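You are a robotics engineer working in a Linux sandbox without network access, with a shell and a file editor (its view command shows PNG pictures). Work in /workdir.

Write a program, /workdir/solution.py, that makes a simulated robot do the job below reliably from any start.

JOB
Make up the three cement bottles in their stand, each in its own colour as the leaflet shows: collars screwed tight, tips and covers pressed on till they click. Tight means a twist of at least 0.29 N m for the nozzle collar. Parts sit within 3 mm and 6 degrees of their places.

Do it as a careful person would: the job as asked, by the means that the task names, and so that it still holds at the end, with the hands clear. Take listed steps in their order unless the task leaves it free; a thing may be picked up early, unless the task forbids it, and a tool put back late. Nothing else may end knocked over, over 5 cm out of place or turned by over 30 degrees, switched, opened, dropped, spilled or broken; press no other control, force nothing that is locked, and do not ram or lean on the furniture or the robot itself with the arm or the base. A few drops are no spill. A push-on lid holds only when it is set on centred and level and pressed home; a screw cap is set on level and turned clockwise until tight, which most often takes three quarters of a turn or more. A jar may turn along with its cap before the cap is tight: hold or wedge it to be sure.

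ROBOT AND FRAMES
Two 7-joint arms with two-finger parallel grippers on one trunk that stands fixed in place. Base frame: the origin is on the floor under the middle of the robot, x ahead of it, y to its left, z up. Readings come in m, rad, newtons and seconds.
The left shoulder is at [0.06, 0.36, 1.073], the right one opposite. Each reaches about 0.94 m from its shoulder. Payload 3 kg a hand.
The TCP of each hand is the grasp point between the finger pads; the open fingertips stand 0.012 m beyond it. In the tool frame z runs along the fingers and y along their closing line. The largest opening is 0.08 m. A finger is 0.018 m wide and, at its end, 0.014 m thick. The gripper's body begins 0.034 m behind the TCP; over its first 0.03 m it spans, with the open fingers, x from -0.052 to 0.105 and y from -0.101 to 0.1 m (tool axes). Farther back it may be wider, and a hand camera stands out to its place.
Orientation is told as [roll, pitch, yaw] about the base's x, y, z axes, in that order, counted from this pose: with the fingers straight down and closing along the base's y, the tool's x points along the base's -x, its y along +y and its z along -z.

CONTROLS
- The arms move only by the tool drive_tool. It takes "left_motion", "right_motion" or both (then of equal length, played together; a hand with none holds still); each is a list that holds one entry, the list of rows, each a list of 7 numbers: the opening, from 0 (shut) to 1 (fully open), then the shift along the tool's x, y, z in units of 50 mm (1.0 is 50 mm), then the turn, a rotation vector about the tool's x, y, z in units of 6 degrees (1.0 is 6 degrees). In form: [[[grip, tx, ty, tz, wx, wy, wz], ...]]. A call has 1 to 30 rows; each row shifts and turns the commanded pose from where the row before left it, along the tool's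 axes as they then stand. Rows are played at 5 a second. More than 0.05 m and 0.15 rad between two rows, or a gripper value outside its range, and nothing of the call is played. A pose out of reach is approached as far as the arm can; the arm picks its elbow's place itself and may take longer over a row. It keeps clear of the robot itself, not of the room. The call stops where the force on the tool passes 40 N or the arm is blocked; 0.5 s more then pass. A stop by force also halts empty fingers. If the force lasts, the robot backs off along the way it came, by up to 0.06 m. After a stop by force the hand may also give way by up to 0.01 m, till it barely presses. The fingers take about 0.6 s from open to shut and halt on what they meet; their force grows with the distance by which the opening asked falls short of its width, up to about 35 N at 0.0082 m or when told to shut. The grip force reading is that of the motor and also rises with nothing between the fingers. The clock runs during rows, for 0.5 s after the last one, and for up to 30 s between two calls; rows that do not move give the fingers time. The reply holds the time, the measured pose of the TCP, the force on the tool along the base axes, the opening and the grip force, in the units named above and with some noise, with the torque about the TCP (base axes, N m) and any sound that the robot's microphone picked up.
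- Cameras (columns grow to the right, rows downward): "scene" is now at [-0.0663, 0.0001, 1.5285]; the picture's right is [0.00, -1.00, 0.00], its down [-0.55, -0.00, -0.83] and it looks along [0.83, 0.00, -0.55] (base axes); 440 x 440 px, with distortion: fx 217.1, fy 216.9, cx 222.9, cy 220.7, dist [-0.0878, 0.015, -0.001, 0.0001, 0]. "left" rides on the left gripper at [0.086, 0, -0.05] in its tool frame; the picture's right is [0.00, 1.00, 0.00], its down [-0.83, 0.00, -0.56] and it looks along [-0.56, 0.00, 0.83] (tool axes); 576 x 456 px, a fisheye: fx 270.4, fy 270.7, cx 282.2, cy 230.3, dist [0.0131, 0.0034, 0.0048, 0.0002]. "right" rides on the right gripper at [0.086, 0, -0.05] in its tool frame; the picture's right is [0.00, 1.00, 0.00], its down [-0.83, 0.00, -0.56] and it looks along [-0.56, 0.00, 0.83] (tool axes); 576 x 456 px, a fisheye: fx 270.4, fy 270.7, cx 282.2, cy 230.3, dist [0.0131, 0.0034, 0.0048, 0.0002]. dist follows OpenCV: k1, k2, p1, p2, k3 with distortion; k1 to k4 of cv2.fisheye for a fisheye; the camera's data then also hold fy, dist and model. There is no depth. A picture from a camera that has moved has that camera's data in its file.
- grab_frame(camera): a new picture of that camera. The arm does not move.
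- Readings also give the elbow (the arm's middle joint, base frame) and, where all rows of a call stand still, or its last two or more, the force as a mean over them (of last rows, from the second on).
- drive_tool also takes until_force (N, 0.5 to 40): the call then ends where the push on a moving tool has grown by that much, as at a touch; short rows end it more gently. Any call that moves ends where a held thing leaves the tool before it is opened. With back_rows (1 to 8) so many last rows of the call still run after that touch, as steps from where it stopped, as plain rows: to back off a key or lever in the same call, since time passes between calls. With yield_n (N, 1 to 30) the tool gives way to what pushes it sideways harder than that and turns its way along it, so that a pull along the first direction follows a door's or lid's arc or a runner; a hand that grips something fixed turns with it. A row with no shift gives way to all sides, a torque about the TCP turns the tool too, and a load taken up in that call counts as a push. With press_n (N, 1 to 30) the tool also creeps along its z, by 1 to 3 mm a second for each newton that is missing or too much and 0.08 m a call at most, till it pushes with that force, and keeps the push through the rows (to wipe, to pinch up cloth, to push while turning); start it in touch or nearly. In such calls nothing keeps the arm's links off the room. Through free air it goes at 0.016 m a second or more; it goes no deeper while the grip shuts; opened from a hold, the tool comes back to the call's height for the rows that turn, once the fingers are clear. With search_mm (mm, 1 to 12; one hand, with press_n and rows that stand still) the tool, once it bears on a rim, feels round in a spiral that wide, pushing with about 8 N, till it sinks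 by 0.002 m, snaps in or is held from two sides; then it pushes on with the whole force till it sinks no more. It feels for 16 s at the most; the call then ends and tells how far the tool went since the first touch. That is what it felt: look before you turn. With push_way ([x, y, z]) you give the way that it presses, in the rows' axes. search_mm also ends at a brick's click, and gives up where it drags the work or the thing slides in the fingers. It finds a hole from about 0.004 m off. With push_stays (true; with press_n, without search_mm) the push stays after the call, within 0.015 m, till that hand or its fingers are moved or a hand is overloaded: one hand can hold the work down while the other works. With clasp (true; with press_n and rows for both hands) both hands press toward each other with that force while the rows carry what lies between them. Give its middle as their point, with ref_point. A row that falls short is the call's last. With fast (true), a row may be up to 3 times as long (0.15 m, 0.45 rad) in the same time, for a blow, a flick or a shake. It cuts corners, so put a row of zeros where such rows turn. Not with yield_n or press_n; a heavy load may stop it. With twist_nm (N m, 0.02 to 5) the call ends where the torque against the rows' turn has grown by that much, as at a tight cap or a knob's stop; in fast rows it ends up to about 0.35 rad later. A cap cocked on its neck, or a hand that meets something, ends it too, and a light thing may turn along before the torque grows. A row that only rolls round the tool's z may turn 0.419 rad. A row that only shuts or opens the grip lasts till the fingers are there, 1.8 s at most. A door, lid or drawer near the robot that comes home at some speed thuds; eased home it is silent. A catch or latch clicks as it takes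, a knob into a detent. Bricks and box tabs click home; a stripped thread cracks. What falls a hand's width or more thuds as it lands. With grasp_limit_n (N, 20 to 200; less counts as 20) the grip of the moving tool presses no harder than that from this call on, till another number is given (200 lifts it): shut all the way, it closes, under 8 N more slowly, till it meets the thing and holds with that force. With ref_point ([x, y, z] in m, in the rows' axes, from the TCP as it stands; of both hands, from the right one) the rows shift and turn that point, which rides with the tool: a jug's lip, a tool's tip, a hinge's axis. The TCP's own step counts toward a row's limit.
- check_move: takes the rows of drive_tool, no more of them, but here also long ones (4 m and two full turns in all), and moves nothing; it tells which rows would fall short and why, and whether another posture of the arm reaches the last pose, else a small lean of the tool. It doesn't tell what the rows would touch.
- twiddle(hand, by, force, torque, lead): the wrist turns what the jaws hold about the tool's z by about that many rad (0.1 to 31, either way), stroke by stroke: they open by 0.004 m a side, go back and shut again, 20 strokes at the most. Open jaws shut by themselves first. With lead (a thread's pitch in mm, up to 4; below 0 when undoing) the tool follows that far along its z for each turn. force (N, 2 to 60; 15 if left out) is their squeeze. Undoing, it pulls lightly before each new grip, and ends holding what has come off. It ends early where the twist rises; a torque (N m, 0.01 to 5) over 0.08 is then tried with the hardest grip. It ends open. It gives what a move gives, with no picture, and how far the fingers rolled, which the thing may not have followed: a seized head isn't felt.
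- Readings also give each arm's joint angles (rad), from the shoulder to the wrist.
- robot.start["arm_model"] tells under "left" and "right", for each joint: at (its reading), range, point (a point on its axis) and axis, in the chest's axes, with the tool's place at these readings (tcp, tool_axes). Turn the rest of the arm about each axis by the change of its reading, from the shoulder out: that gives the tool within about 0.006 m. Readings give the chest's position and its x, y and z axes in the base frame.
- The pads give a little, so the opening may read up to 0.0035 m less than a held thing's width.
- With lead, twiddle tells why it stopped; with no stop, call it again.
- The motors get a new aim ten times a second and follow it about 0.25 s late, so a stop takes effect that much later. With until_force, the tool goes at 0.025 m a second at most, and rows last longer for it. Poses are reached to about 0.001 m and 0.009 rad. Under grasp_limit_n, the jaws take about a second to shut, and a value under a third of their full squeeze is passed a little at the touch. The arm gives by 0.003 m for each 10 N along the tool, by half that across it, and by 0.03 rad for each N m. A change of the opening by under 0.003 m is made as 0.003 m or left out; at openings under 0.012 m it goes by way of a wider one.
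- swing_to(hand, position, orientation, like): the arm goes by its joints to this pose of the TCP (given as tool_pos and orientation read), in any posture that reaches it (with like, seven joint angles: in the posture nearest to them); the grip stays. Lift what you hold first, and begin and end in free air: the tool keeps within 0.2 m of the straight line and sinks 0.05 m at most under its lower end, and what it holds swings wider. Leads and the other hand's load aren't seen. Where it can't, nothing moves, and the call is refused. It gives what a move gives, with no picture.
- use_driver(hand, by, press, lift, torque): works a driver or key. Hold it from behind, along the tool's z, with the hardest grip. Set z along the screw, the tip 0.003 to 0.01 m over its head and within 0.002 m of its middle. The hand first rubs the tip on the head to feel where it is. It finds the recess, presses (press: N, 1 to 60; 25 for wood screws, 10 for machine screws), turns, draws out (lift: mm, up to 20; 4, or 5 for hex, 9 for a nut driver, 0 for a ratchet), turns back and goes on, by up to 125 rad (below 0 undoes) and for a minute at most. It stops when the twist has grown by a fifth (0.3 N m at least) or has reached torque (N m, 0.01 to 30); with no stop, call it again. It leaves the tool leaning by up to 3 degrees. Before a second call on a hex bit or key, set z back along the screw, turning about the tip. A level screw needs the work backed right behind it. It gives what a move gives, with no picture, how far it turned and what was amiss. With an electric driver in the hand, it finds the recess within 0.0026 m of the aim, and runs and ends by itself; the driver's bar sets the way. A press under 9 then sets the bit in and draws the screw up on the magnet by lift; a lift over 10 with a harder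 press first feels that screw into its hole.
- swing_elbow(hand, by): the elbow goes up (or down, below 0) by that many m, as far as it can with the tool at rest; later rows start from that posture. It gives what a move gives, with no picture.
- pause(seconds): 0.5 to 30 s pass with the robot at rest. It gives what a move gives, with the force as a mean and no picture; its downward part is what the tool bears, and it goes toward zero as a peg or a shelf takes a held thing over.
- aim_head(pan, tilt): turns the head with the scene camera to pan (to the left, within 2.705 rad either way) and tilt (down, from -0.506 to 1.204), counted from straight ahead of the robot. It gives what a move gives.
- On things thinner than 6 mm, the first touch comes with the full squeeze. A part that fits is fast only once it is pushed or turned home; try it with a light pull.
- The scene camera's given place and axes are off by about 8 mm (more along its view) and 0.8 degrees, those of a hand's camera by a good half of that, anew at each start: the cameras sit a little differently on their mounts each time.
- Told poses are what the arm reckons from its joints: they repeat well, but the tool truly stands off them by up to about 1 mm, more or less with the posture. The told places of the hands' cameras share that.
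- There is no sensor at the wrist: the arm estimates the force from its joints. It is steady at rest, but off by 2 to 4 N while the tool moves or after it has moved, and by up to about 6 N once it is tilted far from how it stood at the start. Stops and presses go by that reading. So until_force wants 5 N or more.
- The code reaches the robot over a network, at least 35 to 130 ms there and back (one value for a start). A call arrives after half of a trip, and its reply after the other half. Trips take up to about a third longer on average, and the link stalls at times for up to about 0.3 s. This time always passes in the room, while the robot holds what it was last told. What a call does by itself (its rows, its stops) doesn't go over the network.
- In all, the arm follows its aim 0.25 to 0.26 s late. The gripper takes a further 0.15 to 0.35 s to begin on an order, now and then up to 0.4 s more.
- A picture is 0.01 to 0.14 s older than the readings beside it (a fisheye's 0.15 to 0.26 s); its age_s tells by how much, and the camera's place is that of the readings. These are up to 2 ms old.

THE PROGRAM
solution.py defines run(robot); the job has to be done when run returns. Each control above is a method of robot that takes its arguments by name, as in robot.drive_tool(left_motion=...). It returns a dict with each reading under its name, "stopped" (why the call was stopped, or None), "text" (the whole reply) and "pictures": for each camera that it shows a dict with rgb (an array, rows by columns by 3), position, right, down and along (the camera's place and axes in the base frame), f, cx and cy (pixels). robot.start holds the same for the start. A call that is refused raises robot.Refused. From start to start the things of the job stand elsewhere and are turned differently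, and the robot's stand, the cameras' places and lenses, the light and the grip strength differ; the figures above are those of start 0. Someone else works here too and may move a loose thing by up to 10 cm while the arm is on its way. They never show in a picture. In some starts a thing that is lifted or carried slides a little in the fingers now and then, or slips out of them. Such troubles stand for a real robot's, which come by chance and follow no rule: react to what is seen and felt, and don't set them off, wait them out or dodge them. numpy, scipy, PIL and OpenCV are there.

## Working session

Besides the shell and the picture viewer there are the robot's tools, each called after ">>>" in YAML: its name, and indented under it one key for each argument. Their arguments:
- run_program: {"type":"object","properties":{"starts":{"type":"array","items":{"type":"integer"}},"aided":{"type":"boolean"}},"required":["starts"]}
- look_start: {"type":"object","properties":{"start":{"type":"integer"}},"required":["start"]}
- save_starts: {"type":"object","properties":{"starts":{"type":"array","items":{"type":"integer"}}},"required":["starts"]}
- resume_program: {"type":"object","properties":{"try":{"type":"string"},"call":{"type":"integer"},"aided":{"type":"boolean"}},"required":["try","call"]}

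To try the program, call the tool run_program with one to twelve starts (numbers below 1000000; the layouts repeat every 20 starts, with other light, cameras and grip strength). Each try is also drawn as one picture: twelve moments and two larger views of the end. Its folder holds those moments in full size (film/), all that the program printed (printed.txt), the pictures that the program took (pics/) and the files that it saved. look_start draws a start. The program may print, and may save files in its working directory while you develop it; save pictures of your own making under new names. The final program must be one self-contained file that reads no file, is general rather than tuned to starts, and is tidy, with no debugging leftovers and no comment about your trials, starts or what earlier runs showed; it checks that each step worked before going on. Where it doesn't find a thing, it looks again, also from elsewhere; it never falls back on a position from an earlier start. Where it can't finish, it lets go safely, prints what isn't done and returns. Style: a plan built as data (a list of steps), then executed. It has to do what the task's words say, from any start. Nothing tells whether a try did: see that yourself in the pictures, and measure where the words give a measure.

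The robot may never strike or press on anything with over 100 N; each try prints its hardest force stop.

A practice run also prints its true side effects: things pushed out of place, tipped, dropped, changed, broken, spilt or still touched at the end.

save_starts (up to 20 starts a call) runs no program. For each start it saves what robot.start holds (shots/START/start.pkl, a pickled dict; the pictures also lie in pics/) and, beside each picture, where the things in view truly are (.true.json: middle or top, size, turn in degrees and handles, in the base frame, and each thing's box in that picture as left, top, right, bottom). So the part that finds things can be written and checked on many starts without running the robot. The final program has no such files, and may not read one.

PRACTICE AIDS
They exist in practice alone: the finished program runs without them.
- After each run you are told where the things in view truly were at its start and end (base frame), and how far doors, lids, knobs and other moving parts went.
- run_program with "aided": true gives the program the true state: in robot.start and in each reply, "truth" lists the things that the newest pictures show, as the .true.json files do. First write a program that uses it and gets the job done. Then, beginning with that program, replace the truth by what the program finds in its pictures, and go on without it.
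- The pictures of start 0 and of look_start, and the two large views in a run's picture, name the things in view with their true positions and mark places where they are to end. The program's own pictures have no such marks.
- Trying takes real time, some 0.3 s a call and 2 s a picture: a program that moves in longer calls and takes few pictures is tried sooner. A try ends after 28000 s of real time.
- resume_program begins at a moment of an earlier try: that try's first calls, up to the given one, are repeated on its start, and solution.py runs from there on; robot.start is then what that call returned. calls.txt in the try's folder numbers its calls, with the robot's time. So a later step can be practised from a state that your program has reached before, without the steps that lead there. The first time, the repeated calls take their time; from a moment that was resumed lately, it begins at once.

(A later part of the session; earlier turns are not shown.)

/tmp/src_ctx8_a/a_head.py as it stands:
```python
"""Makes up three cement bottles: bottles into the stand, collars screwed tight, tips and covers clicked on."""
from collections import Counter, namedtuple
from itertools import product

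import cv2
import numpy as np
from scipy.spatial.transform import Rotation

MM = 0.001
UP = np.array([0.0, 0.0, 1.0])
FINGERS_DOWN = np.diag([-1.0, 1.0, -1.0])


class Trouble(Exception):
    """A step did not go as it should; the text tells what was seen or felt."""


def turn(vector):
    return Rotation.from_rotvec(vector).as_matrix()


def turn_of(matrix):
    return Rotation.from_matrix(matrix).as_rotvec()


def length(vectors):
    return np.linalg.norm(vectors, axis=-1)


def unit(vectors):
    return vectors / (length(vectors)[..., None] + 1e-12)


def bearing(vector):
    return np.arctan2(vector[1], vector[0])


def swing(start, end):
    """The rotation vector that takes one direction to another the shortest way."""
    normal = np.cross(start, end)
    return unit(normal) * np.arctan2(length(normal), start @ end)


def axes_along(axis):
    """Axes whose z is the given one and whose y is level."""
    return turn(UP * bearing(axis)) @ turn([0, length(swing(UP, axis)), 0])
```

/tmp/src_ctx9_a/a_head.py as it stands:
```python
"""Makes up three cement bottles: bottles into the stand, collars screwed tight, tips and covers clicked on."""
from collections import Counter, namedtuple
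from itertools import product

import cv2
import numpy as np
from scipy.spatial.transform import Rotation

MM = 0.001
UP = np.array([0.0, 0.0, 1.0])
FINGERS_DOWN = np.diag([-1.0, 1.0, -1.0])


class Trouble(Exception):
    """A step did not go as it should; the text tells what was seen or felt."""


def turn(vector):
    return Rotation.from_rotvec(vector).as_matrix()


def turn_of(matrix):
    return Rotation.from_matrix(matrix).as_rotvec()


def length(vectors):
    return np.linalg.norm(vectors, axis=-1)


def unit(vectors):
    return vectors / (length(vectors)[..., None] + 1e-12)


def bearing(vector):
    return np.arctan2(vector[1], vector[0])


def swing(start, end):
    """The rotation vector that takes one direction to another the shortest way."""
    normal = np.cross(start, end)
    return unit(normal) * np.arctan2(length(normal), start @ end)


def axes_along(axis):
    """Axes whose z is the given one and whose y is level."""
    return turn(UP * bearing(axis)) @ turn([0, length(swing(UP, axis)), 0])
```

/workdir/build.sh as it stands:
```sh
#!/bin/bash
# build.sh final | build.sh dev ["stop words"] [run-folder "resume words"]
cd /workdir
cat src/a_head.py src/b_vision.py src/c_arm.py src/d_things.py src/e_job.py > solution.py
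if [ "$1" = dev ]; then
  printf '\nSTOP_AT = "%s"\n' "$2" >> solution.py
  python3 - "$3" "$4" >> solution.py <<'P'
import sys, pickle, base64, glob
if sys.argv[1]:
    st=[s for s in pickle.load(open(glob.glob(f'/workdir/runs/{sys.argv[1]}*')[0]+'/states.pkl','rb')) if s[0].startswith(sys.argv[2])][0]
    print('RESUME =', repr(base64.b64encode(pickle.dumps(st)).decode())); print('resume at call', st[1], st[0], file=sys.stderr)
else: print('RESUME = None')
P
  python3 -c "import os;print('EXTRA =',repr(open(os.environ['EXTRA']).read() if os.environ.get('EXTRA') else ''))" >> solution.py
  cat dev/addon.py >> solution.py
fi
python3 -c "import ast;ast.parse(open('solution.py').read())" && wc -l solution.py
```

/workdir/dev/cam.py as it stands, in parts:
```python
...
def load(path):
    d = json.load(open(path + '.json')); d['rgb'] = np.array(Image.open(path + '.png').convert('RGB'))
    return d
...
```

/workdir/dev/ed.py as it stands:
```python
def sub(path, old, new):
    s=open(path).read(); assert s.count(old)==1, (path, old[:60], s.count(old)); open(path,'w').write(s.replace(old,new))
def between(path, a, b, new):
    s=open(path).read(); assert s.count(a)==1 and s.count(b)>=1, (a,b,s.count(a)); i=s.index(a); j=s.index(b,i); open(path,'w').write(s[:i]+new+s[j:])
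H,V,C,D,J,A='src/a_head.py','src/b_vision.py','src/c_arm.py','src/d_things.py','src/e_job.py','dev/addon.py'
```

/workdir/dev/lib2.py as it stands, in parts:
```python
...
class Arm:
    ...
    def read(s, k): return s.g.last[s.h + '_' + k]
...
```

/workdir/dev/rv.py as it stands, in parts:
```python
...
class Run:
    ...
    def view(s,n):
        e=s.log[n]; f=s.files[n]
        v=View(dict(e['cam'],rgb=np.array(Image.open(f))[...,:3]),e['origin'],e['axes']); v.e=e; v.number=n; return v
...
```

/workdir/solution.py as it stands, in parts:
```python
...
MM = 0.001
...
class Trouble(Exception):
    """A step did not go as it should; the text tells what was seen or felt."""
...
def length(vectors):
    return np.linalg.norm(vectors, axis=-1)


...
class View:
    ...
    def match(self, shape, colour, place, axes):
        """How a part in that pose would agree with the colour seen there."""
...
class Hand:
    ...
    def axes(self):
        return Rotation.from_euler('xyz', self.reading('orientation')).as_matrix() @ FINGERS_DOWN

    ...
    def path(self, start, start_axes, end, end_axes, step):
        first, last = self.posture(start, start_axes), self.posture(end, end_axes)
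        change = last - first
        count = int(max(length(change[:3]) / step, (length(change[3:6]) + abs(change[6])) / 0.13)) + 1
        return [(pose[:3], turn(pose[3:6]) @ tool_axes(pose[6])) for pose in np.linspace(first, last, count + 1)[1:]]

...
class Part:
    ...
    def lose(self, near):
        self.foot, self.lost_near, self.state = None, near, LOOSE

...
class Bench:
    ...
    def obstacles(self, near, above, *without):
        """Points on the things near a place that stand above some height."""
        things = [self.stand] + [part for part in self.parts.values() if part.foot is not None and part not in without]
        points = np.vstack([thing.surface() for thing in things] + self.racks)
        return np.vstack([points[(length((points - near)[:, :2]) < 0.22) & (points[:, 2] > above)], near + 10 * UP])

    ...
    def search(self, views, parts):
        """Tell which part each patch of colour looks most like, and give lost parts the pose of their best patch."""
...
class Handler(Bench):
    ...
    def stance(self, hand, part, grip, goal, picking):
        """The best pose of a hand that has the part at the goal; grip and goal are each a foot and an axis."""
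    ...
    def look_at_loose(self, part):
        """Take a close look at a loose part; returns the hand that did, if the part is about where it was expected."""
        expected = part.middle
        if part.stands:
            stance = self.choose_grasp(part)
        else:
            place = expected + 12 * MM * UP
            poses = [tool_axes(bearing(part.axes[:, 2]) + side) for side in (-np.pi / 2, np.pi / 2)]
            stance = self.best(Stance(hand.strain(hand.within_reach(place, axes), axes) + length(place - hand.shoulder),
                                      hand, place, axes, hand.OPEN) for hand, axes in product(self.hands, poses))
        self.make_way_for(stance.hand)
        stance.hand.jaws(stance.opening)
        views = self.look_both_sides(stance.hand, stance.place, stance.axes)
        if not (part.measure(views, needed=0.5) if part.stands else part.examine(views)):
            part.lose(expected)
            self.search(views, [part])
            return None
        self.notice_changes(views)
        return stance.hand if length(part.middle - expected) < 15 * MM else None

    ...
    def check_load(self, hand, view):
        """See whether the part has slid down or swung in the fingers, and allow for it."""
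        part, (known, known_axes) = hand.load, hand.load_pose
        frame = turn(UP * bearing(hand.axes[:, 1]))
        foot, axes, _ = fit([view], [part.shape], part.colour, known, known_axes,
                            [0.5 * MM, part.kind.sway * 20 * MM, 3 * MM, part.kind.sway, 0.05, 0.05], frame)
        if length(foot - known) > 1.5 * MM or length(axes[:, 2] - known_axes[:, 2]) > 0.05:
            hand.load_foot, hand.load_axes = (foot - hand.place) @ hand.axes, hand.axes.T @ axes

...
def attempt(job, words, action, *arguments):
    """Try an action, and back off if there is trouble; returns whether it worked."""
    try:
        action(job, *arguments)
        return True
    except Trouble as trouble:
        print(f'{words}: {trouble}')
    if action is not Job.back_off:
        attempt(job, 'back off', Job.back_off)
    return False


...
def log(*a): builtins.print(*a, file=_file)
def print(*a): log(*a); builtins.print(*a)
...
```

```bash
cd /workdir; python3 - <<'E'
exec(open('dev/ed.py').read())
sub(J,"""        if length(foot - known) > 1.5 * MM or length(axes[:, 2] - known_axes[:, 2]) > 0.05:
""","""        before, after = (view.match(part.shape, part.colour, *pose).overlap for pose in ((known, known_axes), (foot, axes)))
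        if after > before - 0.01 and (length(foot - known) > 1.5 * MM or length(axes[:, 2] - known_axes[:, 2]) > 0.05):
""")
E
./build.sh final; python3 -m pyflakes solution.py 2>&1 | head; awk 'length>130' solution.py; grep -n '#' solution.py
```

```text
1393 solution.py
python3.13: No module named pyflakes
        return min((stance for stance in stances if stance and stance.cost < np.inf), key=lambda stance: stance.cost, default=None)
            return min(0.07, length(self.obstacles(place, self.board, part) - place).min()) - 0.05 * length(place - self.stand.top)
49:# ---------------------------------------------------------------- shapes
51:# tint: log(R/G) and log(B/G) of the plastic; faintest: the share of it that still counts (the board is a pale green).
172:# ---------------------------------------------------------------- seeing
174:# shown: share of a part's coloured area that shows its colour; overlap: the same, less what shows outside it.
347:# ---------------------------------------------------------------- hands
599:# ---------------------------------------------------------------- things
601:# grip: height of the pads on the part; tilt: the hand's preferred lean; sway: how far it may swing in the fingers;
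602:# mouth, seat: height of the part's foot on its base where it first meets it and where it comes to rest;
603:# slack: how far each finger moves away to let it go.
744:# ---------------------------------------------------------------- the bench: looking and getting about
909:# ---------------------------------------------------------------- handling parts
1158:# ---------------------------------------------------------------- the job's steps
1341:# ---------------------------------------------------------------- the plan
```

```bash
cd /workdir; python3 - <<'E'
exec(open('dev/ed.py').read())
sub(J,"""        return min((stance for stance in stances if stance and stance.cost < np.inf), key=lambda stance: stance.cost, default=None)
""","""        possible = [stance for stance in stances if stance and stance.cost < np.inf]
        return min(possible, key=lambda stance: stance.cost, default=None)
""")
sub(J,"""            return min(0.07, length(self.obstacles(place, self.board, part) - place).min()) - 0.05 * length(place - self.stand.top)
""","""            room = length(self.obstacles(place, self.board, part) - place).min()
            return min(room, 70 * MM) - 0.05 * length(place - self.stand.top)
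""")
sub(J,"""                                      hand, place, axes, hand.OPEN) for hand, axes in product(self.hands, poses))
""","""                                      hand, place, axes, hand.OPEN) for hand, axes in product(self.hands, poses))
        if not stance:
            part.lose(expected)
            raise Trouble(f'no hand can get a close look at the {part}')
""")
sub(J,"""    except Trouble as trouble:
        print(f'{words}: {trouble}')""","""    except (Trouble, np.linalg.LinAlgError, cv2.error) as trouble:
        print(f'{words}: {trouble}')""")
E
./build.sh final; python3 - <<'E'
import ast,re,collections
s=open('/workdir/solution.py').read(); t=ast.parse(s)
names=[n.name for n in ast.walk(t) if isinstance(n,(ast.FunctionDef,ast.ClassDef))]+[x.id for n in ast.walk(t) if isinstance(n,ast.Assign) for tg in n.targets for x in ast.walk(tg) if isinstance(x,ast.Name)]+[x.attr for n in ast.walk(t) if isinstance(n,ast.Assign) for tg in n.targets for x in ast.walk(tg) if isinstance(x,ast.Attribute)]
print([n for n in set(names) if len(re.findall(r'\b'+re.escape(n)+r'\b',s))<2])
E
awk 'length>128' solution.py | wc -l
python3 - <<'E'
import pickle,glob,numpy as np,os
HOME=[(720,385),(810,330),(810,435),(830,-185),(830,-245),(830,-305),(750,-185),(750,-235),(750,-285),(680,-185),(680,-235),(680,-285)]
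import re
for d in sorted(glob.glob('/workdir/runs/0[34]*')):
    f=d+'/log.txt'
    if not os.path.exists(f): continue
    txt=open(f).read()
    if 'DROP' in txt: continue
    for l in txt.split('\n'):
        m=re.search(r'(ok|NO) \[.*moved ([\d.]+)',l)
        if m and (m.group(1)=='NO' or float(m.group(2))>9): print(os.path.basename(d),l[:150])
E
```

```text
1398 solution.py
[]
0
```

```bash
cd /workdir; python3 - <<'E'
import pickle,glob,numpy as np,os
HOME=np.array([(720,385),(810,330),(810,435),(830,-185),(830,-245),(830,-305),(750,-185),(750,-235),(750,-285),(680,-185),(680,-235),(680,-285),(756,130),(756,55),(756,-20),(750,55)])/1000
n=0
for d in sorted(glob.glob('/workdir/runs/0*')):
    if not os.path.exists(d+'/views.pkl'): continue
    txt=''.join(open(f).read() for f in (d+'/log.txt',d+'/printed.txt') if os.path.exists(f))
    try: L=pickle.load(open(d+'/views.pkl','rb'))
    except Exception as e: continue
    n+=1; seen=set()
    for v in L:
        for t in v.get('truth') or []:
            c=np.array(t['centre'])
            if t.get('tilt',0)<3 and c[2]<0.77 and np.linalg.norm(HOME-c[:2],axis=1).min()>0.012 and not (abs(c[0]-0.636)<0.012) and not v.get('load'):
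                k=(t['name'],tuple(np.round(c,2)))
                if k not in seen: seen.add(k); print(os.path.basename(d),v['n'],t['name'],t['centre'],'DROP' in txt)
print(n)
E
head -c 600 dev/x_post.py
```

```text
028_start0 165 yellow-banded bottle [0.8, 0.353, 0.766] False
028_start2 35 blue-banded bottle [0.669, 0.391, 0.766] False
029_start0 105 nozzle collar [0.891, -0.239, 0.743] False
030_start16 1165 yellow-banded bottle [0.654, 0.06, 0.766] False
030_start17 1094 blue-banded bottle [0.673, 0.076, 0.766] False
030_start8 83 green-banded bottle [0.755, 0.251, 0.766] False
031_start20 135 yellow-banded bottle [0.88, 0.397, 0.766] True
031_start21 290 yellow-banded bottle [0.52, 0.359, 0.038] True
031_start22 236 yellow-banded bottle [0.756, 0.45, 0.766] True
031_start22 305 yellow-banded bottle [0.523, 0.356, 0.038] True
031_start24 229 nozzle collar [0.892, -0.262, 0.743] True
031_start24 318 yellow-banded bottle [0.52, 0.36, 0.038] True
031_start25 180 yellow-banded bottle [0.521, 0.359, 0.038] True
031_start26 185 yellow-banded bottle [0.755, 0.453, 0.766] True
033_start1 35 yellow-banded bottle [0.762, 0.443, 0.766] True
033_start3 88 nozzle collar [0.746, -0.328, 0.743] True
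037_start28 1088 tip cover [0.69, -0.292, 0.75] True
037_start29 1491 tip cover [0.684, -0.172, 0.75] True
037_start32 477 nozzle collar [0.795, -0.284, 0.743] True
037_start33 483 nozzle collar [0.892, -0.302, 0.743] True
037_start34 868 dispensing tip [0.751, -0.247, 0.752] True
037_start35 38 blue-banded bottle [0.664, 0.377, 0.766] True
037_start36 855 dispensing tip [0.741, -0.243, 0.752] True
040_start28 86 green-banded bottle [0.732, 0.373, 0.766] True
040_start28 133 green-banded bottle [0.735, 0.372, 0.766] True
040_start28 573 nozzle collar [0.848, -0.24, 0.743] True
040_start34 40 blue-banded bottle [0.668, 0.394, 0.766] True
040_start34 1497 tip cover [0.679, -0.248, 0.75] True
040_start36 71 blue-banded bottle [0.742, 0.367, 0.766] True
043_start20 483 dispensing tip [0.651, -0.041, 0.744] True
043_start20 626 dispensing tip [0.648, -0.001, 0.744] True
043_start21 522 dispensing tip [0.651, 0.065, 0.744] True
043_start21 569 dispensing tip [0.65, 0.014, 0.744] True
043_start22 649 dispensing tip [0.652, 0.089, 0.744] True
043_start23 385 dispensing tip [0.649, 0.097, 0.744] True
043_start23 569 dispensing tip [0.648, 0.02, 0.744] True
043_start23 688 tip cover [0.651, -0.03, 0.742] True
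043_start24 579 dispensing tip [0.648, -0.021, 0.744] True
043_start24 620 dispensing tip [0.652, 0.074, 0.744] True
043_start25 388 dispensing tip [0.653, -0.073, 0.744] True
043_start25 473 dispensing tip [0.65, 0.073, 0.744] True
043_start25 611 dispensing tip [0.655, 0.003, 0.744] True
043_start25 779 tip cover [0.649, -0.036, 0.742] True
043_start29 427 dispensing tip [0.652, -0.045, 0.744] True
043_start29 735 tip cover [0.65, -0.024, 0.742] True
043_start37 741 dispensing tip [0.305, -0.355, 0.016] True
044_start21 196 blue-banded bottle [0.712, 0.367, 0.766] True
044_start23 38 blue-banded bottle [0.713, 0.316, 0.766] True
044_start23 194 blue-banded bottle [0.712, 0.31, 0.766] True
044_start24 196 blue-banded bottle [0.707, 0.357, 0.766] True
88
def seq(job, _):
    hand = job.right
    job.make_way_for(hand); hand.jaws(0.033)
    cover = np.array([0.68, -0.285, 0.80]); tip = np.array([0.75, -0.235, 0.80]); top = np.array([0.755, 0.13, 0.85])
    def at(p, yaw, tilt=0.4):
        builtins.print('AT', p, yaw, file=_trace)
        axes = tool_axes(np.radians(yaw), tilt)
        job.travel(hand, hand.within_reach(p + axes @ [0, 0.025, -0.02], axes), axes)
    at(np.array([0.755, -0.02, 0.85]), 0); at(cover, 90); at(top, 30); at(cover, 90)
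    job.park(hand)
    at(np.array([0.635, 0.055, 0.78]), -30); at(np.array([0.635, 0.055, 0.78]), 1
```

>>> run_program:
  starts: [44,45,46,47,48,49,50,51,52,53,54,55]

```text
start 44: the program ran to its end; ended at 1434 s after 1221 calls; force stops 0; side effects: none; picture: runs/046_start44/film.png
truly, at the start (base frame, m): blue-banded bottle middle [0.72, 0.385, 0.766], turned -90.0 degrees; green-banded bottle middle [0.81, 0.33, 0.766], turned -90.0 degrees; yellow-banded bottle middle [0.81, 0.435, 0.766], turned -90.0 degrees; nozzle collar middle [0.83, -0.305, 0.743], turned -90.0 degrees; dispensing tip middle [0.75, -0.235, 0.752], turned -90.0 degrees; tip cover middle [0.68, -0.285, 0.75], turned -90.0 degrees; nozzle collar middle [0.83, -0.185, 0.743], turned -90.0 degrees; dispensing tip middle [0.75, -0.285, 0.752], turned -90.0 degrees; tip cover middle [0.68, -0.235, 0.75], turned -90.0 degrees; nozzle collar middle [0.83, -0.245, 0.743], turned -90.0 degrees; dispensing tip middle [0.75, -0.185, 0.752], turned -90.0 degrees; tip cover middle [0.68, -0.185, 0.75], turned -90.0 degrees; bottle stand middle [0.755, 0.055, 0.742], turned -90.0 degrees; cement bottle board middle [0.75, 0.055, 0.73], turned -90.0 degrees
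truly, at the end (base frame, m): blue-banded bottle middle [0.757, 0.128, 0.772], turned -105.0 degrees; green-banded bottle middle [0.757, 0.054, 0.772], turned -100.0 degrees; yellow-banded bottle middle [0.757, -0.02, 0.772], turned -129.0 degrees; nozzle collar middle [0.757, 0.128, 0.815], turned -151.0 degrees; dispensing tip middle [0.757, 0.128, 0.841], turned -152.0 degrees; tip cover middle [0.757, 0.128, 0.849], turned -150.0 degrees; nozzle collar middle [0.757, 0.054, 0.815], turned -24.0 degrees; dispensing tip middle [0.757, 0.053, 0.84], turned -149.0 degrees; tip cover middle [0.757, 0.053, 0.849], turned -150.0 degrees; nozzle collar middle [0.757, -0.02, 0.815], turned -79.0 degrees; dispensing tip middle [0.757, -0.02, 0.841], turned -44.0 degrees; tip cover middle [0.757, -0.02, 0.849], turned -74.0 degrees
The blue collar took a twist of about 0.53 N m.
The green collar took a twist of about 0.55 N m.
The yellow collar took a twist of about 0.50 N m.
All three bottles are made up.

start 45: the program ran to its end; ended at 1514 s after 1254 calls; force stops 0; side effects: none; picture: runs/046_start45/film.png
truly, at the start (base frame, m): blue-banded bottle middle [0.72, 0.385, 0.766], turned -90.0 degrees; green-banded bottle middle [0.81, 0.33, 0.766], turned -90.0 degrees; yellow-banded bottle middle [0.81, 0.435, 0.766], turned -90.0 degrees; nozzle collar middle [0.83, -0.305, 0.743], turned -90.0 degrees; dispensing tip middle [0.75, -0.235, 0.752], turned -90.0 degrees; tip cover middle [0.68, -0.285, 0.75], turned -90.0 degrees; nozzle collar middle [0.83, -0.185, 0.743], turned -90.0 degrees; dispensing tip middle [0.75, -0.285, 0.752], turned -90.0 degrees; tip cover middle [0.68, -0.235, 0.75], turned -90.0 degrees; nozzle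 collar middle [0.83, -0.245, 0.743], turned -90.0 degrees; dispensing tip middle [0.75, -0.185, 0.752], turned -90.0 degrees; tip cover middle [0.68, -0.185, 0.75], turned -90.0 degrees; bottle stand middle [0.755, 0.055, 0.742], turned -90.0 degrees; cement bottle board middle [0.75, 0.055, 0.73], turned -90.0 degrees
truly, at the end (base frame, m): blue-banded bottle middle [0.757, 0.129, 0.772], turned -102.0 degrees; green-banded bottle middle [0.757, 0.054, 0.772], turned -105.0 degrees; yellow-banded bottle middle [0.757, -0.02, 0.772], turned -147.0 degrees; nozzle collar middle [0.757, 0.129, 0.815], turned 167.0 degrees; dispensing tip middle [0.757, 0.129, 0.841], turned -162.0 degrees; tip cover middle [0.757, 0.129, 0.849], turned -151.0 degrees; nozzle collar middle [0.757, 0.054, 0.815], turned -44.0 degrees; dispensing tip middle [0.757, 0.054, 0.841], turned -151.0 degrees; tip cover middle [0.757, 0.054, 0.849], turned -150.0 degrees; nozzle collar middle [0.757, -0.02, 0.815], turned -78.0 degrees; dispensing tip middle [0.757, -0.02, 0.841], turned -44.0 degrees; tip cover middle [0.757, -0.02, 0.849], turned -75.0 degrees
The blue collar took a twist of about 0.49 N m.
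The green collar took a twist of about 0.58 N m.
The yellow collar took a twist of about 0.50 N m.
All three bottles are made up.

start 46: the program ran to its end; ended at 1406 s after 1178 calls; force stops 0; side effects: none; picture: runs/046_start46/film.png
truly, at the start (base frame, m): blue-banded bottle middle [0.72, 0.385, 0.766], turned -90.0 degrees; green-banded bottle middle [0.81, 0.33, 0.766], turned -90.0 degrees; yellow-banded bottle middle [0.81, 0.435, 0.766], turned -90.0 degrees; nozzle collar middle [0.83, -0.305, 0.743], turned -90.0 degrees; dispensing tip middle [0.75, -0.235, 0.752], turned -90.0 degrees; tip cover middle [0.68, -0.285, 0.75], turned -90.0 degrees; nozzle collar middle [0.83, -0.185, 0.743], turned -90.0 degrees; dispensing tip middle [0.75, -0.285, 0.752], turned -90.0 degrees; tip cover middle [0.68, -0.235, 0.75], turned -90.0 degrees; nozzle collar middle [0.83, -0.245, 0.743], turned -90.0 degrees; dispensing tip middle [0.75, -0.185, 0.752], turned -90.0 degrees; tip cover middle [0.68, -0.185, 0.75], turned -90.0 degrees; bottle stand middle [0.755, 0.055, 0.742], turned -90.0 degrees; cement bottle board middle [0.75, 0.055, 0.73], turned -90.0 degrees
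truly, at the end (base frame, m): blue-banded bottle middle [0.757, 0.129, 0.772], turned 179.0 degrees; green-banded bottle middle [0.757, 0.053, 0.772], turned -102.0 degrees; yellow-banded bottle middle [0.756, -0.021, 0.772], turned -134.0 degrees; nozzle collar middle [0.757, 0.129, 0.815], turned 135.0 degrees; dispensing tip middle [0.757, 0.129, 0.841], turned -151.0 degrees; tip cover middle [0.757, 0.129, 0.849], turned -150.0 degrees; nozzle collar middle [0.757, 0.053, 0.815], turned -28.0 degrees; dispensing tip middle [0.757, 0.054, 0.84], turned -150.0 degrees; tip cover middle [0.757, 0.054, 0.849], turned -150.0 degrees; nozzle collar middle [0.756, -0.021, 0.815], turned -73.0 degrees; dispensing tip middle [0.756, -0.021, 0.84], turned -91.0 degrees; tip cover middle [0.756, -0.02, 0.849], turned -94.0 degrees
The blue collar took a twist of about 0.58 N m.
The green collar took a twist of about 0.53 N m.
The yellow collar took a twist of about 0.55 N m.
All three bottles are made up.

start 47: the program ran to its end; ended at 1464 s after 1205 calls; force stops 0; side effects: none; picture: runs/046_start47/film.png
truly, at the start (base frame, m): blue-banded bottle middle [0.72, 0.385, 0.766], turned -90.0 degrees; green-banded bottle middle [0.81, 0.33, 0.766], turned -90.0 degrees; yellow-banded bottle middle [0.81, 0.435, 0.766], turned -90.0 degrees; nozzle collar middle [0.83, -0.305, 0.743], turned -90.0 degrees; dispensing tip middle [0.75, -0.235, 0.752], turned -90.0 degrees; tip cover middle [0.68, -0.285, 0.75], turned -90.0 degrees; nozzle collar middle [0.83, -0.185, 0.743], turned -90.0 degrees; dispensing tip middle [0.75, -0.285, 0.752], turned -90.0 degrees; tip cover middle [0.68, -0.235, 0.75], turned -90.0 degrees; nozzle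 collar middle [0.83, -0.245, 0.743], turned -90.0 degrees; dispensing tip middle [0.75, -0.185, 0.752], turned -90.0 degrees; tip cover middle [0.68, -0.185, 0.75], turned -90.0 degrees; bottle stand middle [0.755, 0.055, 0.742], turned -90.0 degrees; cement bottle board middle [0.75, 0.055, 0.73], turned -90.0 degrees
truly, at the end (base frame, m): blue-banded bottle middle [0.757, 0.129, 0.772], turned -104.0 degrees; green-banded bottle middle [0.757, 0.054, 0.772], turned 179.0 degrees; yellow-banded bottle middle [0.757, -0.02, 0.772], turned -128.0 degrees; nozzle collar middle [0.757, 0.129, 0.815], turned -149.0 degrees; dispensing tip middle [0.757, 0.129, 0.841], turned -151.0 degrees; tip cover middle [0.757, 0.129, 0.849], turned -150.0 degrees; nozzle collar middle [0.757, 0.054, 0.815], turned -106.0 degrees; dispensing tip middle [0.757, 0.054, 0.84], turned -151.0 degrees; tip cover middle [0.757, 0.054, 0.849], turned -150.0 degrees; nozzle collar middle [0.757, -0.02, 0.815], turned -82.0 degrees; dispensing tip middle [0.757, -0.021, 0.84], turned -117.0 degrees; tip cover middle [0.757, -0.021, 0.849], turned -74.0 degrees
The blue collar took a twist of about 0.57 N m.
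The green collar took a twist of about 0.53 N m.
The yellow collar took a twist of about 0.55 N m.
All three bottles are made up.

start 48: the program ran to its end; ended at 1385 s after 1236 calls; force stops 0; side effects: none; picture: runs/046_start48/film.png
truly, at the start (base frame, m): blue-banded bottle middle [0.72, 0.385, 0.766], turned -90.0 degrees; green-banded bottle middle [0.81, 0.33, 0.766], turned -90.0 degrees; yellow-banded bottle middle [0.81, 0.435, 0.766], turned -90.0 degrees; nozzle collar middle [0.83, -0.305, 0.743], turned -90.0 degrees; dispensing tip middle [0.75, -0.235, 0.752], turned -90.0 degrees; tip cover middle [0.68, -0.285, 0.75], turned -90.0 degrees; nozzle collar middle [0.83, -0.185, 0.743], turned -90.0 degrees; dispensing tip middle [0.75, -0.285, 0.752], turned -90.0 degrees; tip cover middle [0.68, -0.235, 0.75], turned -90.0 degrees; nozzle collar middle [0.83, -0.245, 0.743], turned -90.0 degrees; dispensing tip middle [0.75, -0.185, 0.752], turned -90.0 degrees; tip cover middle [0.68, -0.185, 0.75], turned -90.0 degrees; bottle stand middle [0.755, 0.055, 0.742], turned -90.0 degrees; cement bottle board middle [0.75, 0.055, 0.73], turned -90.0 degrees
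truly, at the end (base frame, m): blue-banded bottle middle [0.756, 0.129, 0.772], turned -104.0 degrees; green-banded bottle middle [0.756, 0.054, 0.772], turned -104.0 degrees; yellow-banded bottle middle [0.756, -0.021, 0.772], turned -133.0 degrees; nozzle collar middle [0.756, 0.129, 0.815], turned -164.0 degrees; dispensing tip middle [0.756, 0.129, 0.84], turned -134.0 degrees; tip cover middle [0.756, 0.129, 0.849], turned -135.0 degrees; nozzle collar middle [0.756, 0.054, 0.815], turned -30.0 degrees; dispensing tip middle [0.756, 0.054, 0.84], turned -151.0 degrees; tip cover middle [0.756, 0.054, 0.849], turned -150.0 degrees; nozzle collar middle [0.756, -0.021, 0.815], turned -74.0 degrees; dispensing tip middle [0.756, -0.021, 0.84], turned -105.0 degrees; tip cover middle [0.756, -0.021, 0.849], turned -75.0 degrees
The blue collar took a twist of about 0.55 N m.
The green collar took a twist of about 0.49 N m.
The yellow collar took a twist of about 0.54 N m.
All three bottles are made up.

start 49: the program ran to its end; ended at 1400 s after 1219 calls; force stops 0; side effects: none; picture: runs/046_start49/film.png
truly, at the start (base frame, m): blue-banded bottle middle [0.72, 0.385, 0.766], turned -90.0 degrees; green-banded bottle middle [0.81, 0.33, 0.766], turned -90.0 degrees; yellow-banded bottle middle [0.81, 0.435, 0.766], turned -90.0 degrees; nozzle collar middle [0.83, -0.305, 0.743], turned -90.0 degrees; dispensing tip middle [0.75, -0.235, 0.752], turned -90.0 degrees; tip cover middle [0.68, -0.285, 0.75], turned -90.0 degrees; nozzle collar middle [0.83, -0.185, 0.743], turned -90.0 degrees; dispensing tip middle [0.75, -0.285, 0.752], turned -90.0 degrees; tip cover middle [0.68, -0.235, 0.75], turned -90.0 degrees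; nozzle collar middle [0.83, -0.245, 0.743], turned -90.0 degrees; dispensing tip middle [0.75, -0.185, 0.752], turned -90.0 degrees; tip cover middle [0.68, -0.185, 0.75], turned -90.0 degrees; bottle stand middle [0.755, 0.055, 0.742], turned -90.0 degrees; cement bottle board middle [0.75, 0.055, 0.73], turned -90.0 degrees
truly, at the end (base frame, m): blue-banded bottle middle [0.756, 0.129, 0.772], turned -102.0 degrees; green-banded bottle middle [0.756, 0.054, 0.772], turned -103.0 degrees; yellow-banded bottle middle [0.756, -0.02, 0.772], turned -130.0 degrees; nozzle collar middle [0.756, 0.129, 0.815], turned -147.0 degrees; dispensing tip middle [0.756, 0.128, 0.841], turned -150.0 degrees; tip cover middle [0.756, 0.128, 0.849], turned -150.0 degrees; nozzle collar middle [0.756, 0.054, 0.815], turned -45.0 degrees; dispensing tip middle [0.756, 0.054, 0.841], turned -152.0 degrees; tip cover middle [0.757, 0.054, 0.849], turned -151.0 degrees; nozzle collar middle [0.756, -0.02, 0.815], turned -55.0 degrees; dispensing tip middle [0.756, -0.02, 0.841], turned -134.0 degrees; tip cover middle [0.757, -0.02, 0.849], turned -90.0 degrees
The blue collar took a twist of about 0.62 N m.
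The green collar took a twist of about 0.52 N m.
The yellow collar took a twist of about 0.56 N m.
All three bottles are made up.

start 50: the program ran to its end; ended at 1391 s after 1214 calls; force stops 0; side effects: none; picture: runs/046_start50/film.png
truly, at the start (base frame, m): blue-banded bottle middle [0.72, 0.385, 0.766], turned -90.0 degrees; green-banded bottle middle [0.81, 0.33, 0.766], turned -90.0 degrees; yellow-banded bottle middle [0.81, 0.435, 0.766], turned -90.0 degrees; nozzle collar middle [0.83, -0.305, 0.743], turned -90.0 degrees; dispensing tip middle [0.75, -0.235, 0.752], turned -90.0 degrees; tip cover middle [0.68, -0.285, 0.75], turned -90.0 degrees; nozzle collar middle [0.83, -0.185, 0.743], turned -90.0 degrees; dispensing tip middle [0.75, -0.285, 0.752], turned -90.0 degrees; tip cover middle [0.68, -0.235, 0.75], turned -90.0 degrees; nozzle collar middle [0.83, -0.245, 0.743], turned -90.0 degrees; dispensing tip middle [0.75, -0.185, 0.752], turned -90.0 degrees; tip cover middle [0.68, -0.185, 0.75], turned -90.0 degrees; bottle stand middle [0.755, 0.055, 0.742], turned -90.0 degrees; cement bottle board middle [0.75, 0.055, 0.73], turned -90.0 degrees
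truly, at the end (base frame, m): blue-banded bottle middle [0.756, 0.129, 0.772], turned -101.0 degrees; green-banded bottle middle [0.756, 0.054, 0.772], turned -102.0 degrees; yellow-banded bottle middle [0.756, -0.021, 0.772], turned -132.0 degrees; nozzle collar middle [0.756, 0.129, 0.815], turned -146.0 degrees; dispensing tip middle [0.756, 0.129, 0.84], turned -151.0 degrees; tip cover middle [0.756, 0.129, 0.849], turned -150.0 degrees; nozzle collar middle [0.756, 0.054, 0.815], turned -43.0 degrees; dispensing tip middle [0.757, 0.054, 0.841], turned -151.0 degrees; tip cover middle [0.757, 0.054, 0.849], turned -150.0 degrees; nozzle collar middle [0.756, -0.021, 0.815], turned -99.0 degrees; dispensing tip middle [0.756, -0.021, 0.84], turned -176.0 degrees; tip cover middle [0.756, -0.021, 0.849], turned -75.0 degrees
The blue collar took a twist of about 0.50 N m.
The green collar took a twist of about 0.51 N m.
The yellow collar took a twist of about 0.58 N m.
All three bottles are made up.

start 51: the program ran to its end; ended at 1433 s after 1225 calls; force stops 0; side effects: none; picture: runs/046_start51/film.png
truly, at the start (base frame, m): blue-banded bottle middle [0.72, 0.385, 0.766], turned -90.0 degrees; green-banded bottle middle [0.81, 0.33, 0.766], turned -90.0 degrees; yellow-banded bottle middle [0.81, 0.435, 0.766], turned -90.0 degrees; nozzle collar middle [0.83, -0.305, 0.743], turned -90.0 degrees; dispensing tip middle [0.75, -0.235, 0.752], turned -90.0 degrees; tip cover middle [0.68, -0.285, 0.75], turned -90.0 degrees; nozzle collar middle [0.83, -0.185, 0.743], turned -90.0 degrees; dispensing tip middle [0.75, -0.285, 0.752], turned -90.0 degrees; tip cover middle [0.68, -0.235, 0.75], turned -90.0 degrees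; nozzle collar middle [0.83, -0.245, 0.743], turned -90.0 degrees; dispensing tip middle [0.75, -0.185, 0.752], turned -90.0 degrees; tip cover middle [0.68, -0.185, 0.75], turned -90.0 degrees; bottle stand middle [0.755, 0.055, 0.742], turned -90.0 degrees; cement bottle board middle [0.75, 0.055, 0.73], turned -90.0 degrees
truly, at the end (base frame, m): blue-banded bottle middle [0.757, 0.128, 0.772], turned -104.0 degrees; green-banded bottle middle [0.757, 0.053, 0.772], turned -104.0 degrees; yellow-banded bottle middle [0.756, -0.021, 0.772], turned -129.0 degrees; nozzle collar middle [0.757, 0.128, 0.815], turned -148.0 degrees; dispensing tip middle [0.757, 0.128, 0.841], turned -151.0 degrees; tip cover middle [0.757, 0.128, 0.849], turned -150.0 degrees; nozzle collar middle [0.757, 0.053, 0.815], turned -28.0 degrees; dispensing tip middle [0.757, 0.053, 0.84], turned -135.0 degrees; tip cover middle [0.757, 0.053, 0.849], turned -150.0 degrees; nozzle collar middle [0.756, -0.021, 0.815], turned -78.0 degrees; dispensing tip middle [0.756, -0.021, 0.84], turned -119.0 degrees; tip cover middle [0.756, -0.021, 0.849], turned -75.0 degrees
The blue collar took a twist of about 0.43 N m.
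The green collar took a twist of about 0.40 N m.
The yellow collar took a twist of about 0.50 N m.
All three bottles are made up.

start 52: the program ran to its end; ended at 1381 s after 1225 calls; force stops 0; side effects: none; picture: runs/046_start52/film.png
truly, at the start (base frame, m): blue-banded bottle middle [0.72, 0.385, 0.766], turned -90.0 degrees; green-banded bottle middle [0.81, 0.33, 0.766], turned -90.0 degrees; yellow-banded bottle middle [0.81, 0.435, 0.766], turned -90.0 degrees; nozzle collar middle [0.83, -0.305, 0.743], turned -90.0 degrees; dispensing tip middle [0.75, -0.235, 0.752], turned -90.0 degrees; tip cover middle [0.68, -0.285, 0.75], turned -90.0 degrees; nozzle collar middle [0.83, -0.185, 0.743], turned -90.0 degrees; dispensing tip middle [0.75, -0.285, 0.752], turned -90.0 degrees; tip cover middle [0.68, -0.235, 0.75], turned -90.0 degrees; nozzle collar middle [0.83, -0.245, 0.743], turned -90.0 degrees; dispensing tip middle [0.75, -0.185, 0.752], turned -90.0 degrees; tip cover middle [0.68, -0.185, 0.75], turned -90.0 degrees; bottle stand middle [0.755, 0.055, 0.742], turned -90.0 degrees; cement bottle board middle [0.75, 0.055, 0.73], turned -90.0 degrees
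truly, at the end (base frame, m): blue-banded bottle middle [0.757, 0.129, 0.772], turned -104.0 degrees; green-banded bottle middle [0.757, 0.054, 0.772], turned -103.0 degrees; yellow-banded bottle middle [0.757, -0.02, 0.772], turned -130.0 degrees; nozzle collar middle [0.757, 0.129, 0.815], turned -136.0 degrees; dispensing tip middle [0.757, 0.129, 0.841], turned -150.0 degrees; tip cover middle [0.757, 0.129, 0.849], turned -150.0 degrees; nozzle collar middle [0.757, 0.054, 0.815], turned -28.0 degrees; dispensing tip middle [0.757, 0.054, 0.84], turned -150.0 degrees; tip cover middle [0.757, 0.054, 0.849], turned -150.0 degrees; nozzle collar middle [0.757, -0.02, 0.815], turned -70.0 degrees; dispensing tip middle [0.757, -0.02, 0.84], turned -149.0 degrees; tip cover middle [0.757, -0.02, 0.849], turned -90.0 degrees
The blue collar took a twist of about 0.50 N m.
The green collar took a twist of about 0.57 N m.
The yellow collar took a twist of about 0.56 N m.
All three bottles are made up.

start 53: the program ran to its end; ended at 1458 s after 1213 calls; force stops 0; side effects: none; picture: runs/046_start53/film.png
truly, at the start (base frame, m): blue-banded bottle middle [0.72, 0.385, 0.766], turned -90.0 degrees; green-banded bottle middle [0.81, 0.33, 0.766], turned -90.0 degrees; yellow-banded bottle middle [0.81, 0.435, 0.766], turned -90.0 degrees; nozzle collar middle [0.83, -0.305, 0.743], turned -90.0 degrees; dispensing tip middle [0.75, -0.235, 0.752], turned -90.0 degrees; tip cover middle [0.68, -0.285, 0.75], turned -90.0 degrees; nozzle collar middle [0.83, -0.185, 0.743], turned -90.0 degrees; dispensing tip middle [0.75, -0.285, 0.752], turned -90.0 degrees; tip cover middle [0.68, -0.235, 0.75], turned -90.0 degrees; nozzle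 collar middle [0.83, -0.245, 0.743], turned -90.0 degrees; dispensing tip middle [0.75, -0.185, 0.752], turned -90.0 degrees; tip cover middle [0.68, -0.185, 0.75], turned -90.0 degrees; bottle stand middle [0.755, 0.055, 0.742], turned -90.0 degrees; cement bottle board middle [0.75, 0.055, 0.73], turned -90.0 degrees
truly, at the end (base frame, m): blue-banded bottle middle [0.757, 0.129, 0.772], turned -105.0 degrees; green-banded bottle middle [0.757, 0.054, 0.772], turned -104.0 degrees; yellow-banded bottle middle [0.757, -0.02, 0.772], turned -131.0 degrees; nozzle collar middle [0.757, 0.129, 0.815], turned -165.0 degrees; dispensing tip middle [0.757, 0.129, 0.841], turned -139.0 degrees; tip cover middle [0.758, 0.129, 0.849], turned -136.0 degrees; nozzle collar middle [0.757, 0.054, 0.815], turned -29.0 degrees; dispensing tip middle [0.757, 0.054, 0.84], turned -151.0 degrees; tip cover middle [0.757, 0.054, 0.849], turned -150.0 degrees; nozzle collar middle [0.757, -0.02, 0.815], turned -49.0 degrees; dispensing tip middle [0.757, -0.02, 0.841], turned -179.0 degrees; tip cover middle [0.757, -0.02, 0.849], turned -75.0 degrees
The blue collar took a twist of about 0.54 N m.
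The green collar took a twist of about 0.46 N m.
The yellow collar took a twist of about 0.51 N m.
All three bottles are made up.

start 54: the program ran to its end; ended at 1510 s after 1248 calls; force stops 0; side effects: none; picture: runs/046_start54/film.png
truly, at the start (base frame, m): blue-banded bottle middle [0.72, 0.385, 0.766], turned -90.0 degrees; green-banded bottle middle [0.81, 0.33, 0.766], turned -90.0 degrees; yellow-banded bottle middle [0.81, 0.435, 0.766], turned -90.0 degrees; nozzle collar middle [0.83, -0.305, 0.743], turned -90.0 degrees; dispensing tip middle [0.75, -0.235, 0.752], turned -90.0 degrees; tip cover middle [0.68, -0.285, 0.75], turned -90.0 degrees; nozzle collar middle [0.83, -0.185, 0.743], turned -90.0 degrees; dispensing tip middle [0.75, -0.285, 0.752], turned -90.0 degrees; tip cover middle [0.68, -0.235, 0.75], turned -90.0 degrees; nozzle collar middle [0.83, -0.245, 0.743], turned -90.0 degrees; dispensing tip middle [0.75, -0.185, 0.752], turned -90.0 degrees; tip cover middle [0.68, -0.185, 0.75], turned -90.0 degrees; bottle stand middle [0.755, 0.055, 0.742], turned -90.0 degrees; cement bottle board middle [0.75, 0.055, 0.73], turned -90.0 degrees
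truly, at the end (base frame, m): blue-banded bottle middle [0.757, 0.128, 0.772], turned -101.0 degrees; green-banded bottle middle [0.757, 0.053, 0.772], turned -103.0 degrees; yellow-banded bottle middle [0.756, -0.02, 0.772], turned -135.0 degrees; nozzle collar middle [0.757, 0.128, 0.815], turned -147.0 degrees; dispensing tip middle [0.757, 0.128, 0.841], turned -151.0 degrees; tip cover middle [0.757, 0.128, 0.849], turned -150.0 degrees; nozzle collar middle [0.757, 0.053, 0.815], turned -28.0 degrees; dispensing tip middle [0.757, 0.053, 0.84], turned -150.0 degrees; tip cover middle [0.757, 0.054, 0.849], turned -150.0 degrees; nozzle collar middle [0.756, -0.02, 0.815], turned -89.0 degrees; dispensing tip middle [0.756, -0.02, 0.84], turned -120.0 degrees; tip cover middle [0.756, -0.02, 0.849], turned -75.0 degrees
screw the yellow collar down: the yellow collar is not to be seen on its bottle
The blue collar took a twist of about 0.57 N m.
The green collar took a twist of about 0.51 N m.
The yellow collar took a twist of about 0.55 N m.
All three bottles are made up.

start 55: the program ran to its end; ended at 1503 s after 1242 calls; force stops 0; side effects: none; picture: runs/046_start55/film.png
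truly, at the start (base frame, m): blue-banded bottle middle [0.72, 0.385, 0.766], turned -90.0 degrees; green-banded bottle middle [0.81, 0.33, 0.766], turned -90.0 degrees; yellow-banded bottle middle [0.81, 0.435, 0.766], turned -90.0 degrees; nozzle collar middle [0.83, -0.305, 0.743], turned -90.0 degrees; dispensing tip middle [0.75, -0.235, 0.752], turned -90.0 degrees; tip cover middle [0.68, -0.285, 0.75], turned -90.0 degrees; nozzle collar middle [0.83, -0.185, 0.743], turned -90.0 degrees; dispensing tip middle [0.75, -0.285, 0.752], turned -90.0 degrees; tip cover middle [0.68, -0.235, 0.75], turned -90.0 degrees; nozzle collar middle [0.83, -0.245, 0.743], turned -90.0 degrees; dispensing tip middle [0.75, -0.185, 0.752], turned -90.0 degrees; tip cover middle [0.68, -0.185, 0.75], turned -90.0 degrees; bottle stand middle [0.755, 0.055, 0.742], turned -90.0 degrees; cement bottle board middle [0.75, 0.055, 0.73], turned -90.0 degrees
truly, at the end (base frame, m): blue-banded bottle middle [0.757, 0.129, 0.772], turned -105.0 degrees; green-banded bottle middle [0.757, 0.054, 0.772], turned -105.0 degrees; yellow-banded bottle middle [0.756, -0.02, 0.772], turned -133.0 degrees; nozzle collar middle [0.757, 0.129, 0.815], turned -151.0 degrees; dispensing tip middle [0.757, 0.129, 0.84], turned -150.0 degrees; tip cover middle [0.757, 0.129, 0.849], turned -150.0 degrees; nozzle collar middle [0.757, 0.054, 0.815], turned -31.0 degrees; dispensing tip middle [0.757, 0.054, 0.84], turned -152.0 degrees; tip cover middle [0.757, 0.054, 0.849], turned -151.0 degrees; nozzle collar middle [0.756, -0.02, 0.815], turned -68.0 degrees; dispensing tip middle [0.756, -0.02, 0.84], turned -89.0 degrees; tip cover middle [0.756, -0.02, 0.849], turned -75.0 degrees
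The blue collar took a twist of about 0.47 N m.
The green collar took a twist of about 0.50 N m.
The yellow collar took a twist of about 0.54 N m.
All three bottles are made up.
```

View /workdir/runs/046_start54/film.png

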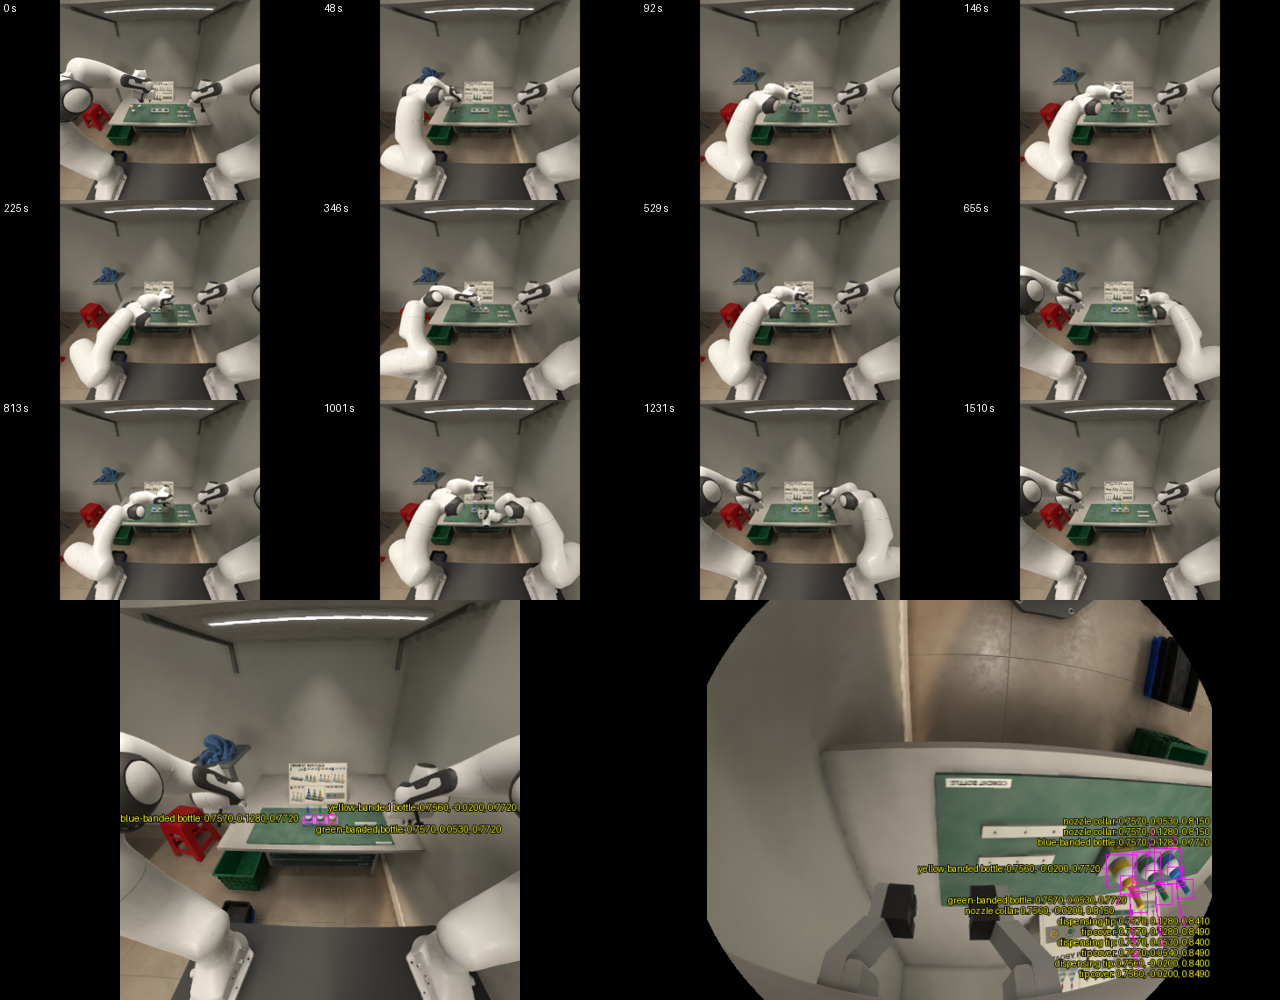

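```bash
cd /workdir; cat runs/046_start54/printed.txt; sed -n 1,3p runs/046_start54/calls.txt | cut -c1-200; grep -c . runs/046_start54/calls.txt; grep -n -i -c thud runs/046_*/calls.txt; for s in 54; do grep -n 'press_n' runs/046_start$s/calls.txt | cut -c1-120; done; cmp solution.py runs/046_start54/solution.py && echo same
```

```text
screw the yellow collar down: the yellow collar is not to be seen on its bottle
The blue collar took a twist of about 0.57 N m.
The green collar took a twist of about 0.51 N m.
The yellow collar took a twist of about 0.55 N m.
All three bottles are made up.
1 1.9 s drive_tool
2 3.0 s pause
3 3.1 s grab_frame
1248
runs/046_start44/calls.txt:0
runs/046_start45/calls.txt:0
runs/046_start46/calls.txt:0
runs/046_start47/calls.txt:0
runs/046_start48/calls.txt:0
runs/046_start49/calls.txt:0
runs/046_start50/calls.txt:0
runs/046_start51/calls.txt:0
runs/046_start52/calls.txt:0
runs/046_start53/calls.txt:0
runs/046_start54/calls.txt:0
runs/046_start55/calls.txt:0
same
```

```bash
cd /workdir; python3 - <<'E'
import glob,json,os
from PIL import Image,ImageDraw
d='runs/046_start54'
g=[l.split() for l in open(d+'/calls.txt') if 'grab_frame' in l]
fs=sorted((f for f in glob.glob(d+'/pics/*.png') if not os.path.basename(f).startswith('000') and 'scene' not in f),key=lambda f:int(os.path.basename(f).split('_')[0]))
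print(len(g),len(fs))
sel=[(a,f) for a,f in zip(g,fs[-len(g):]) if 690<float(a[1])<860 and 'left' in f]
print([(a[0],a[1],os.path.basename(f)) for a,f in sel])
W=Image.new('RGB',(6*230,((len(sel)+5)//6)*230))
for i,(a,f) in enumerate(sel):
    im=Image.open(f).crop((167,150,397,380)); ImageDraw.Draw(im).text((2,2),a[0]+' '+a[1],fill='red'); W.paste(im,(i%6*230,i//6*230))
W.save('/tmp/m54.png')
E
```

```text
142 142
[('561', '702.6', '614_left.png'), ('564', '705.2', '617_left.png'), ('578', '724.3', '631_left.png'), ('581', '729.0', '635_left.png'), ('592', '744.0', '646_left.png'), ('595', '748.9', '649_left.png'), ('600', '753.9', '654_left.png'), ('603', '756.4', '657_left.png'), ('617', '774.9', '672_left.png'), ('620', '779.9', '675_left.png'), ('631', '795.0', '686_left.png'), ('634', '799.6', '689_left.png'), ('644', '813.8', '700_left.png'), ('647', '818.7', '703_left.png')]
```

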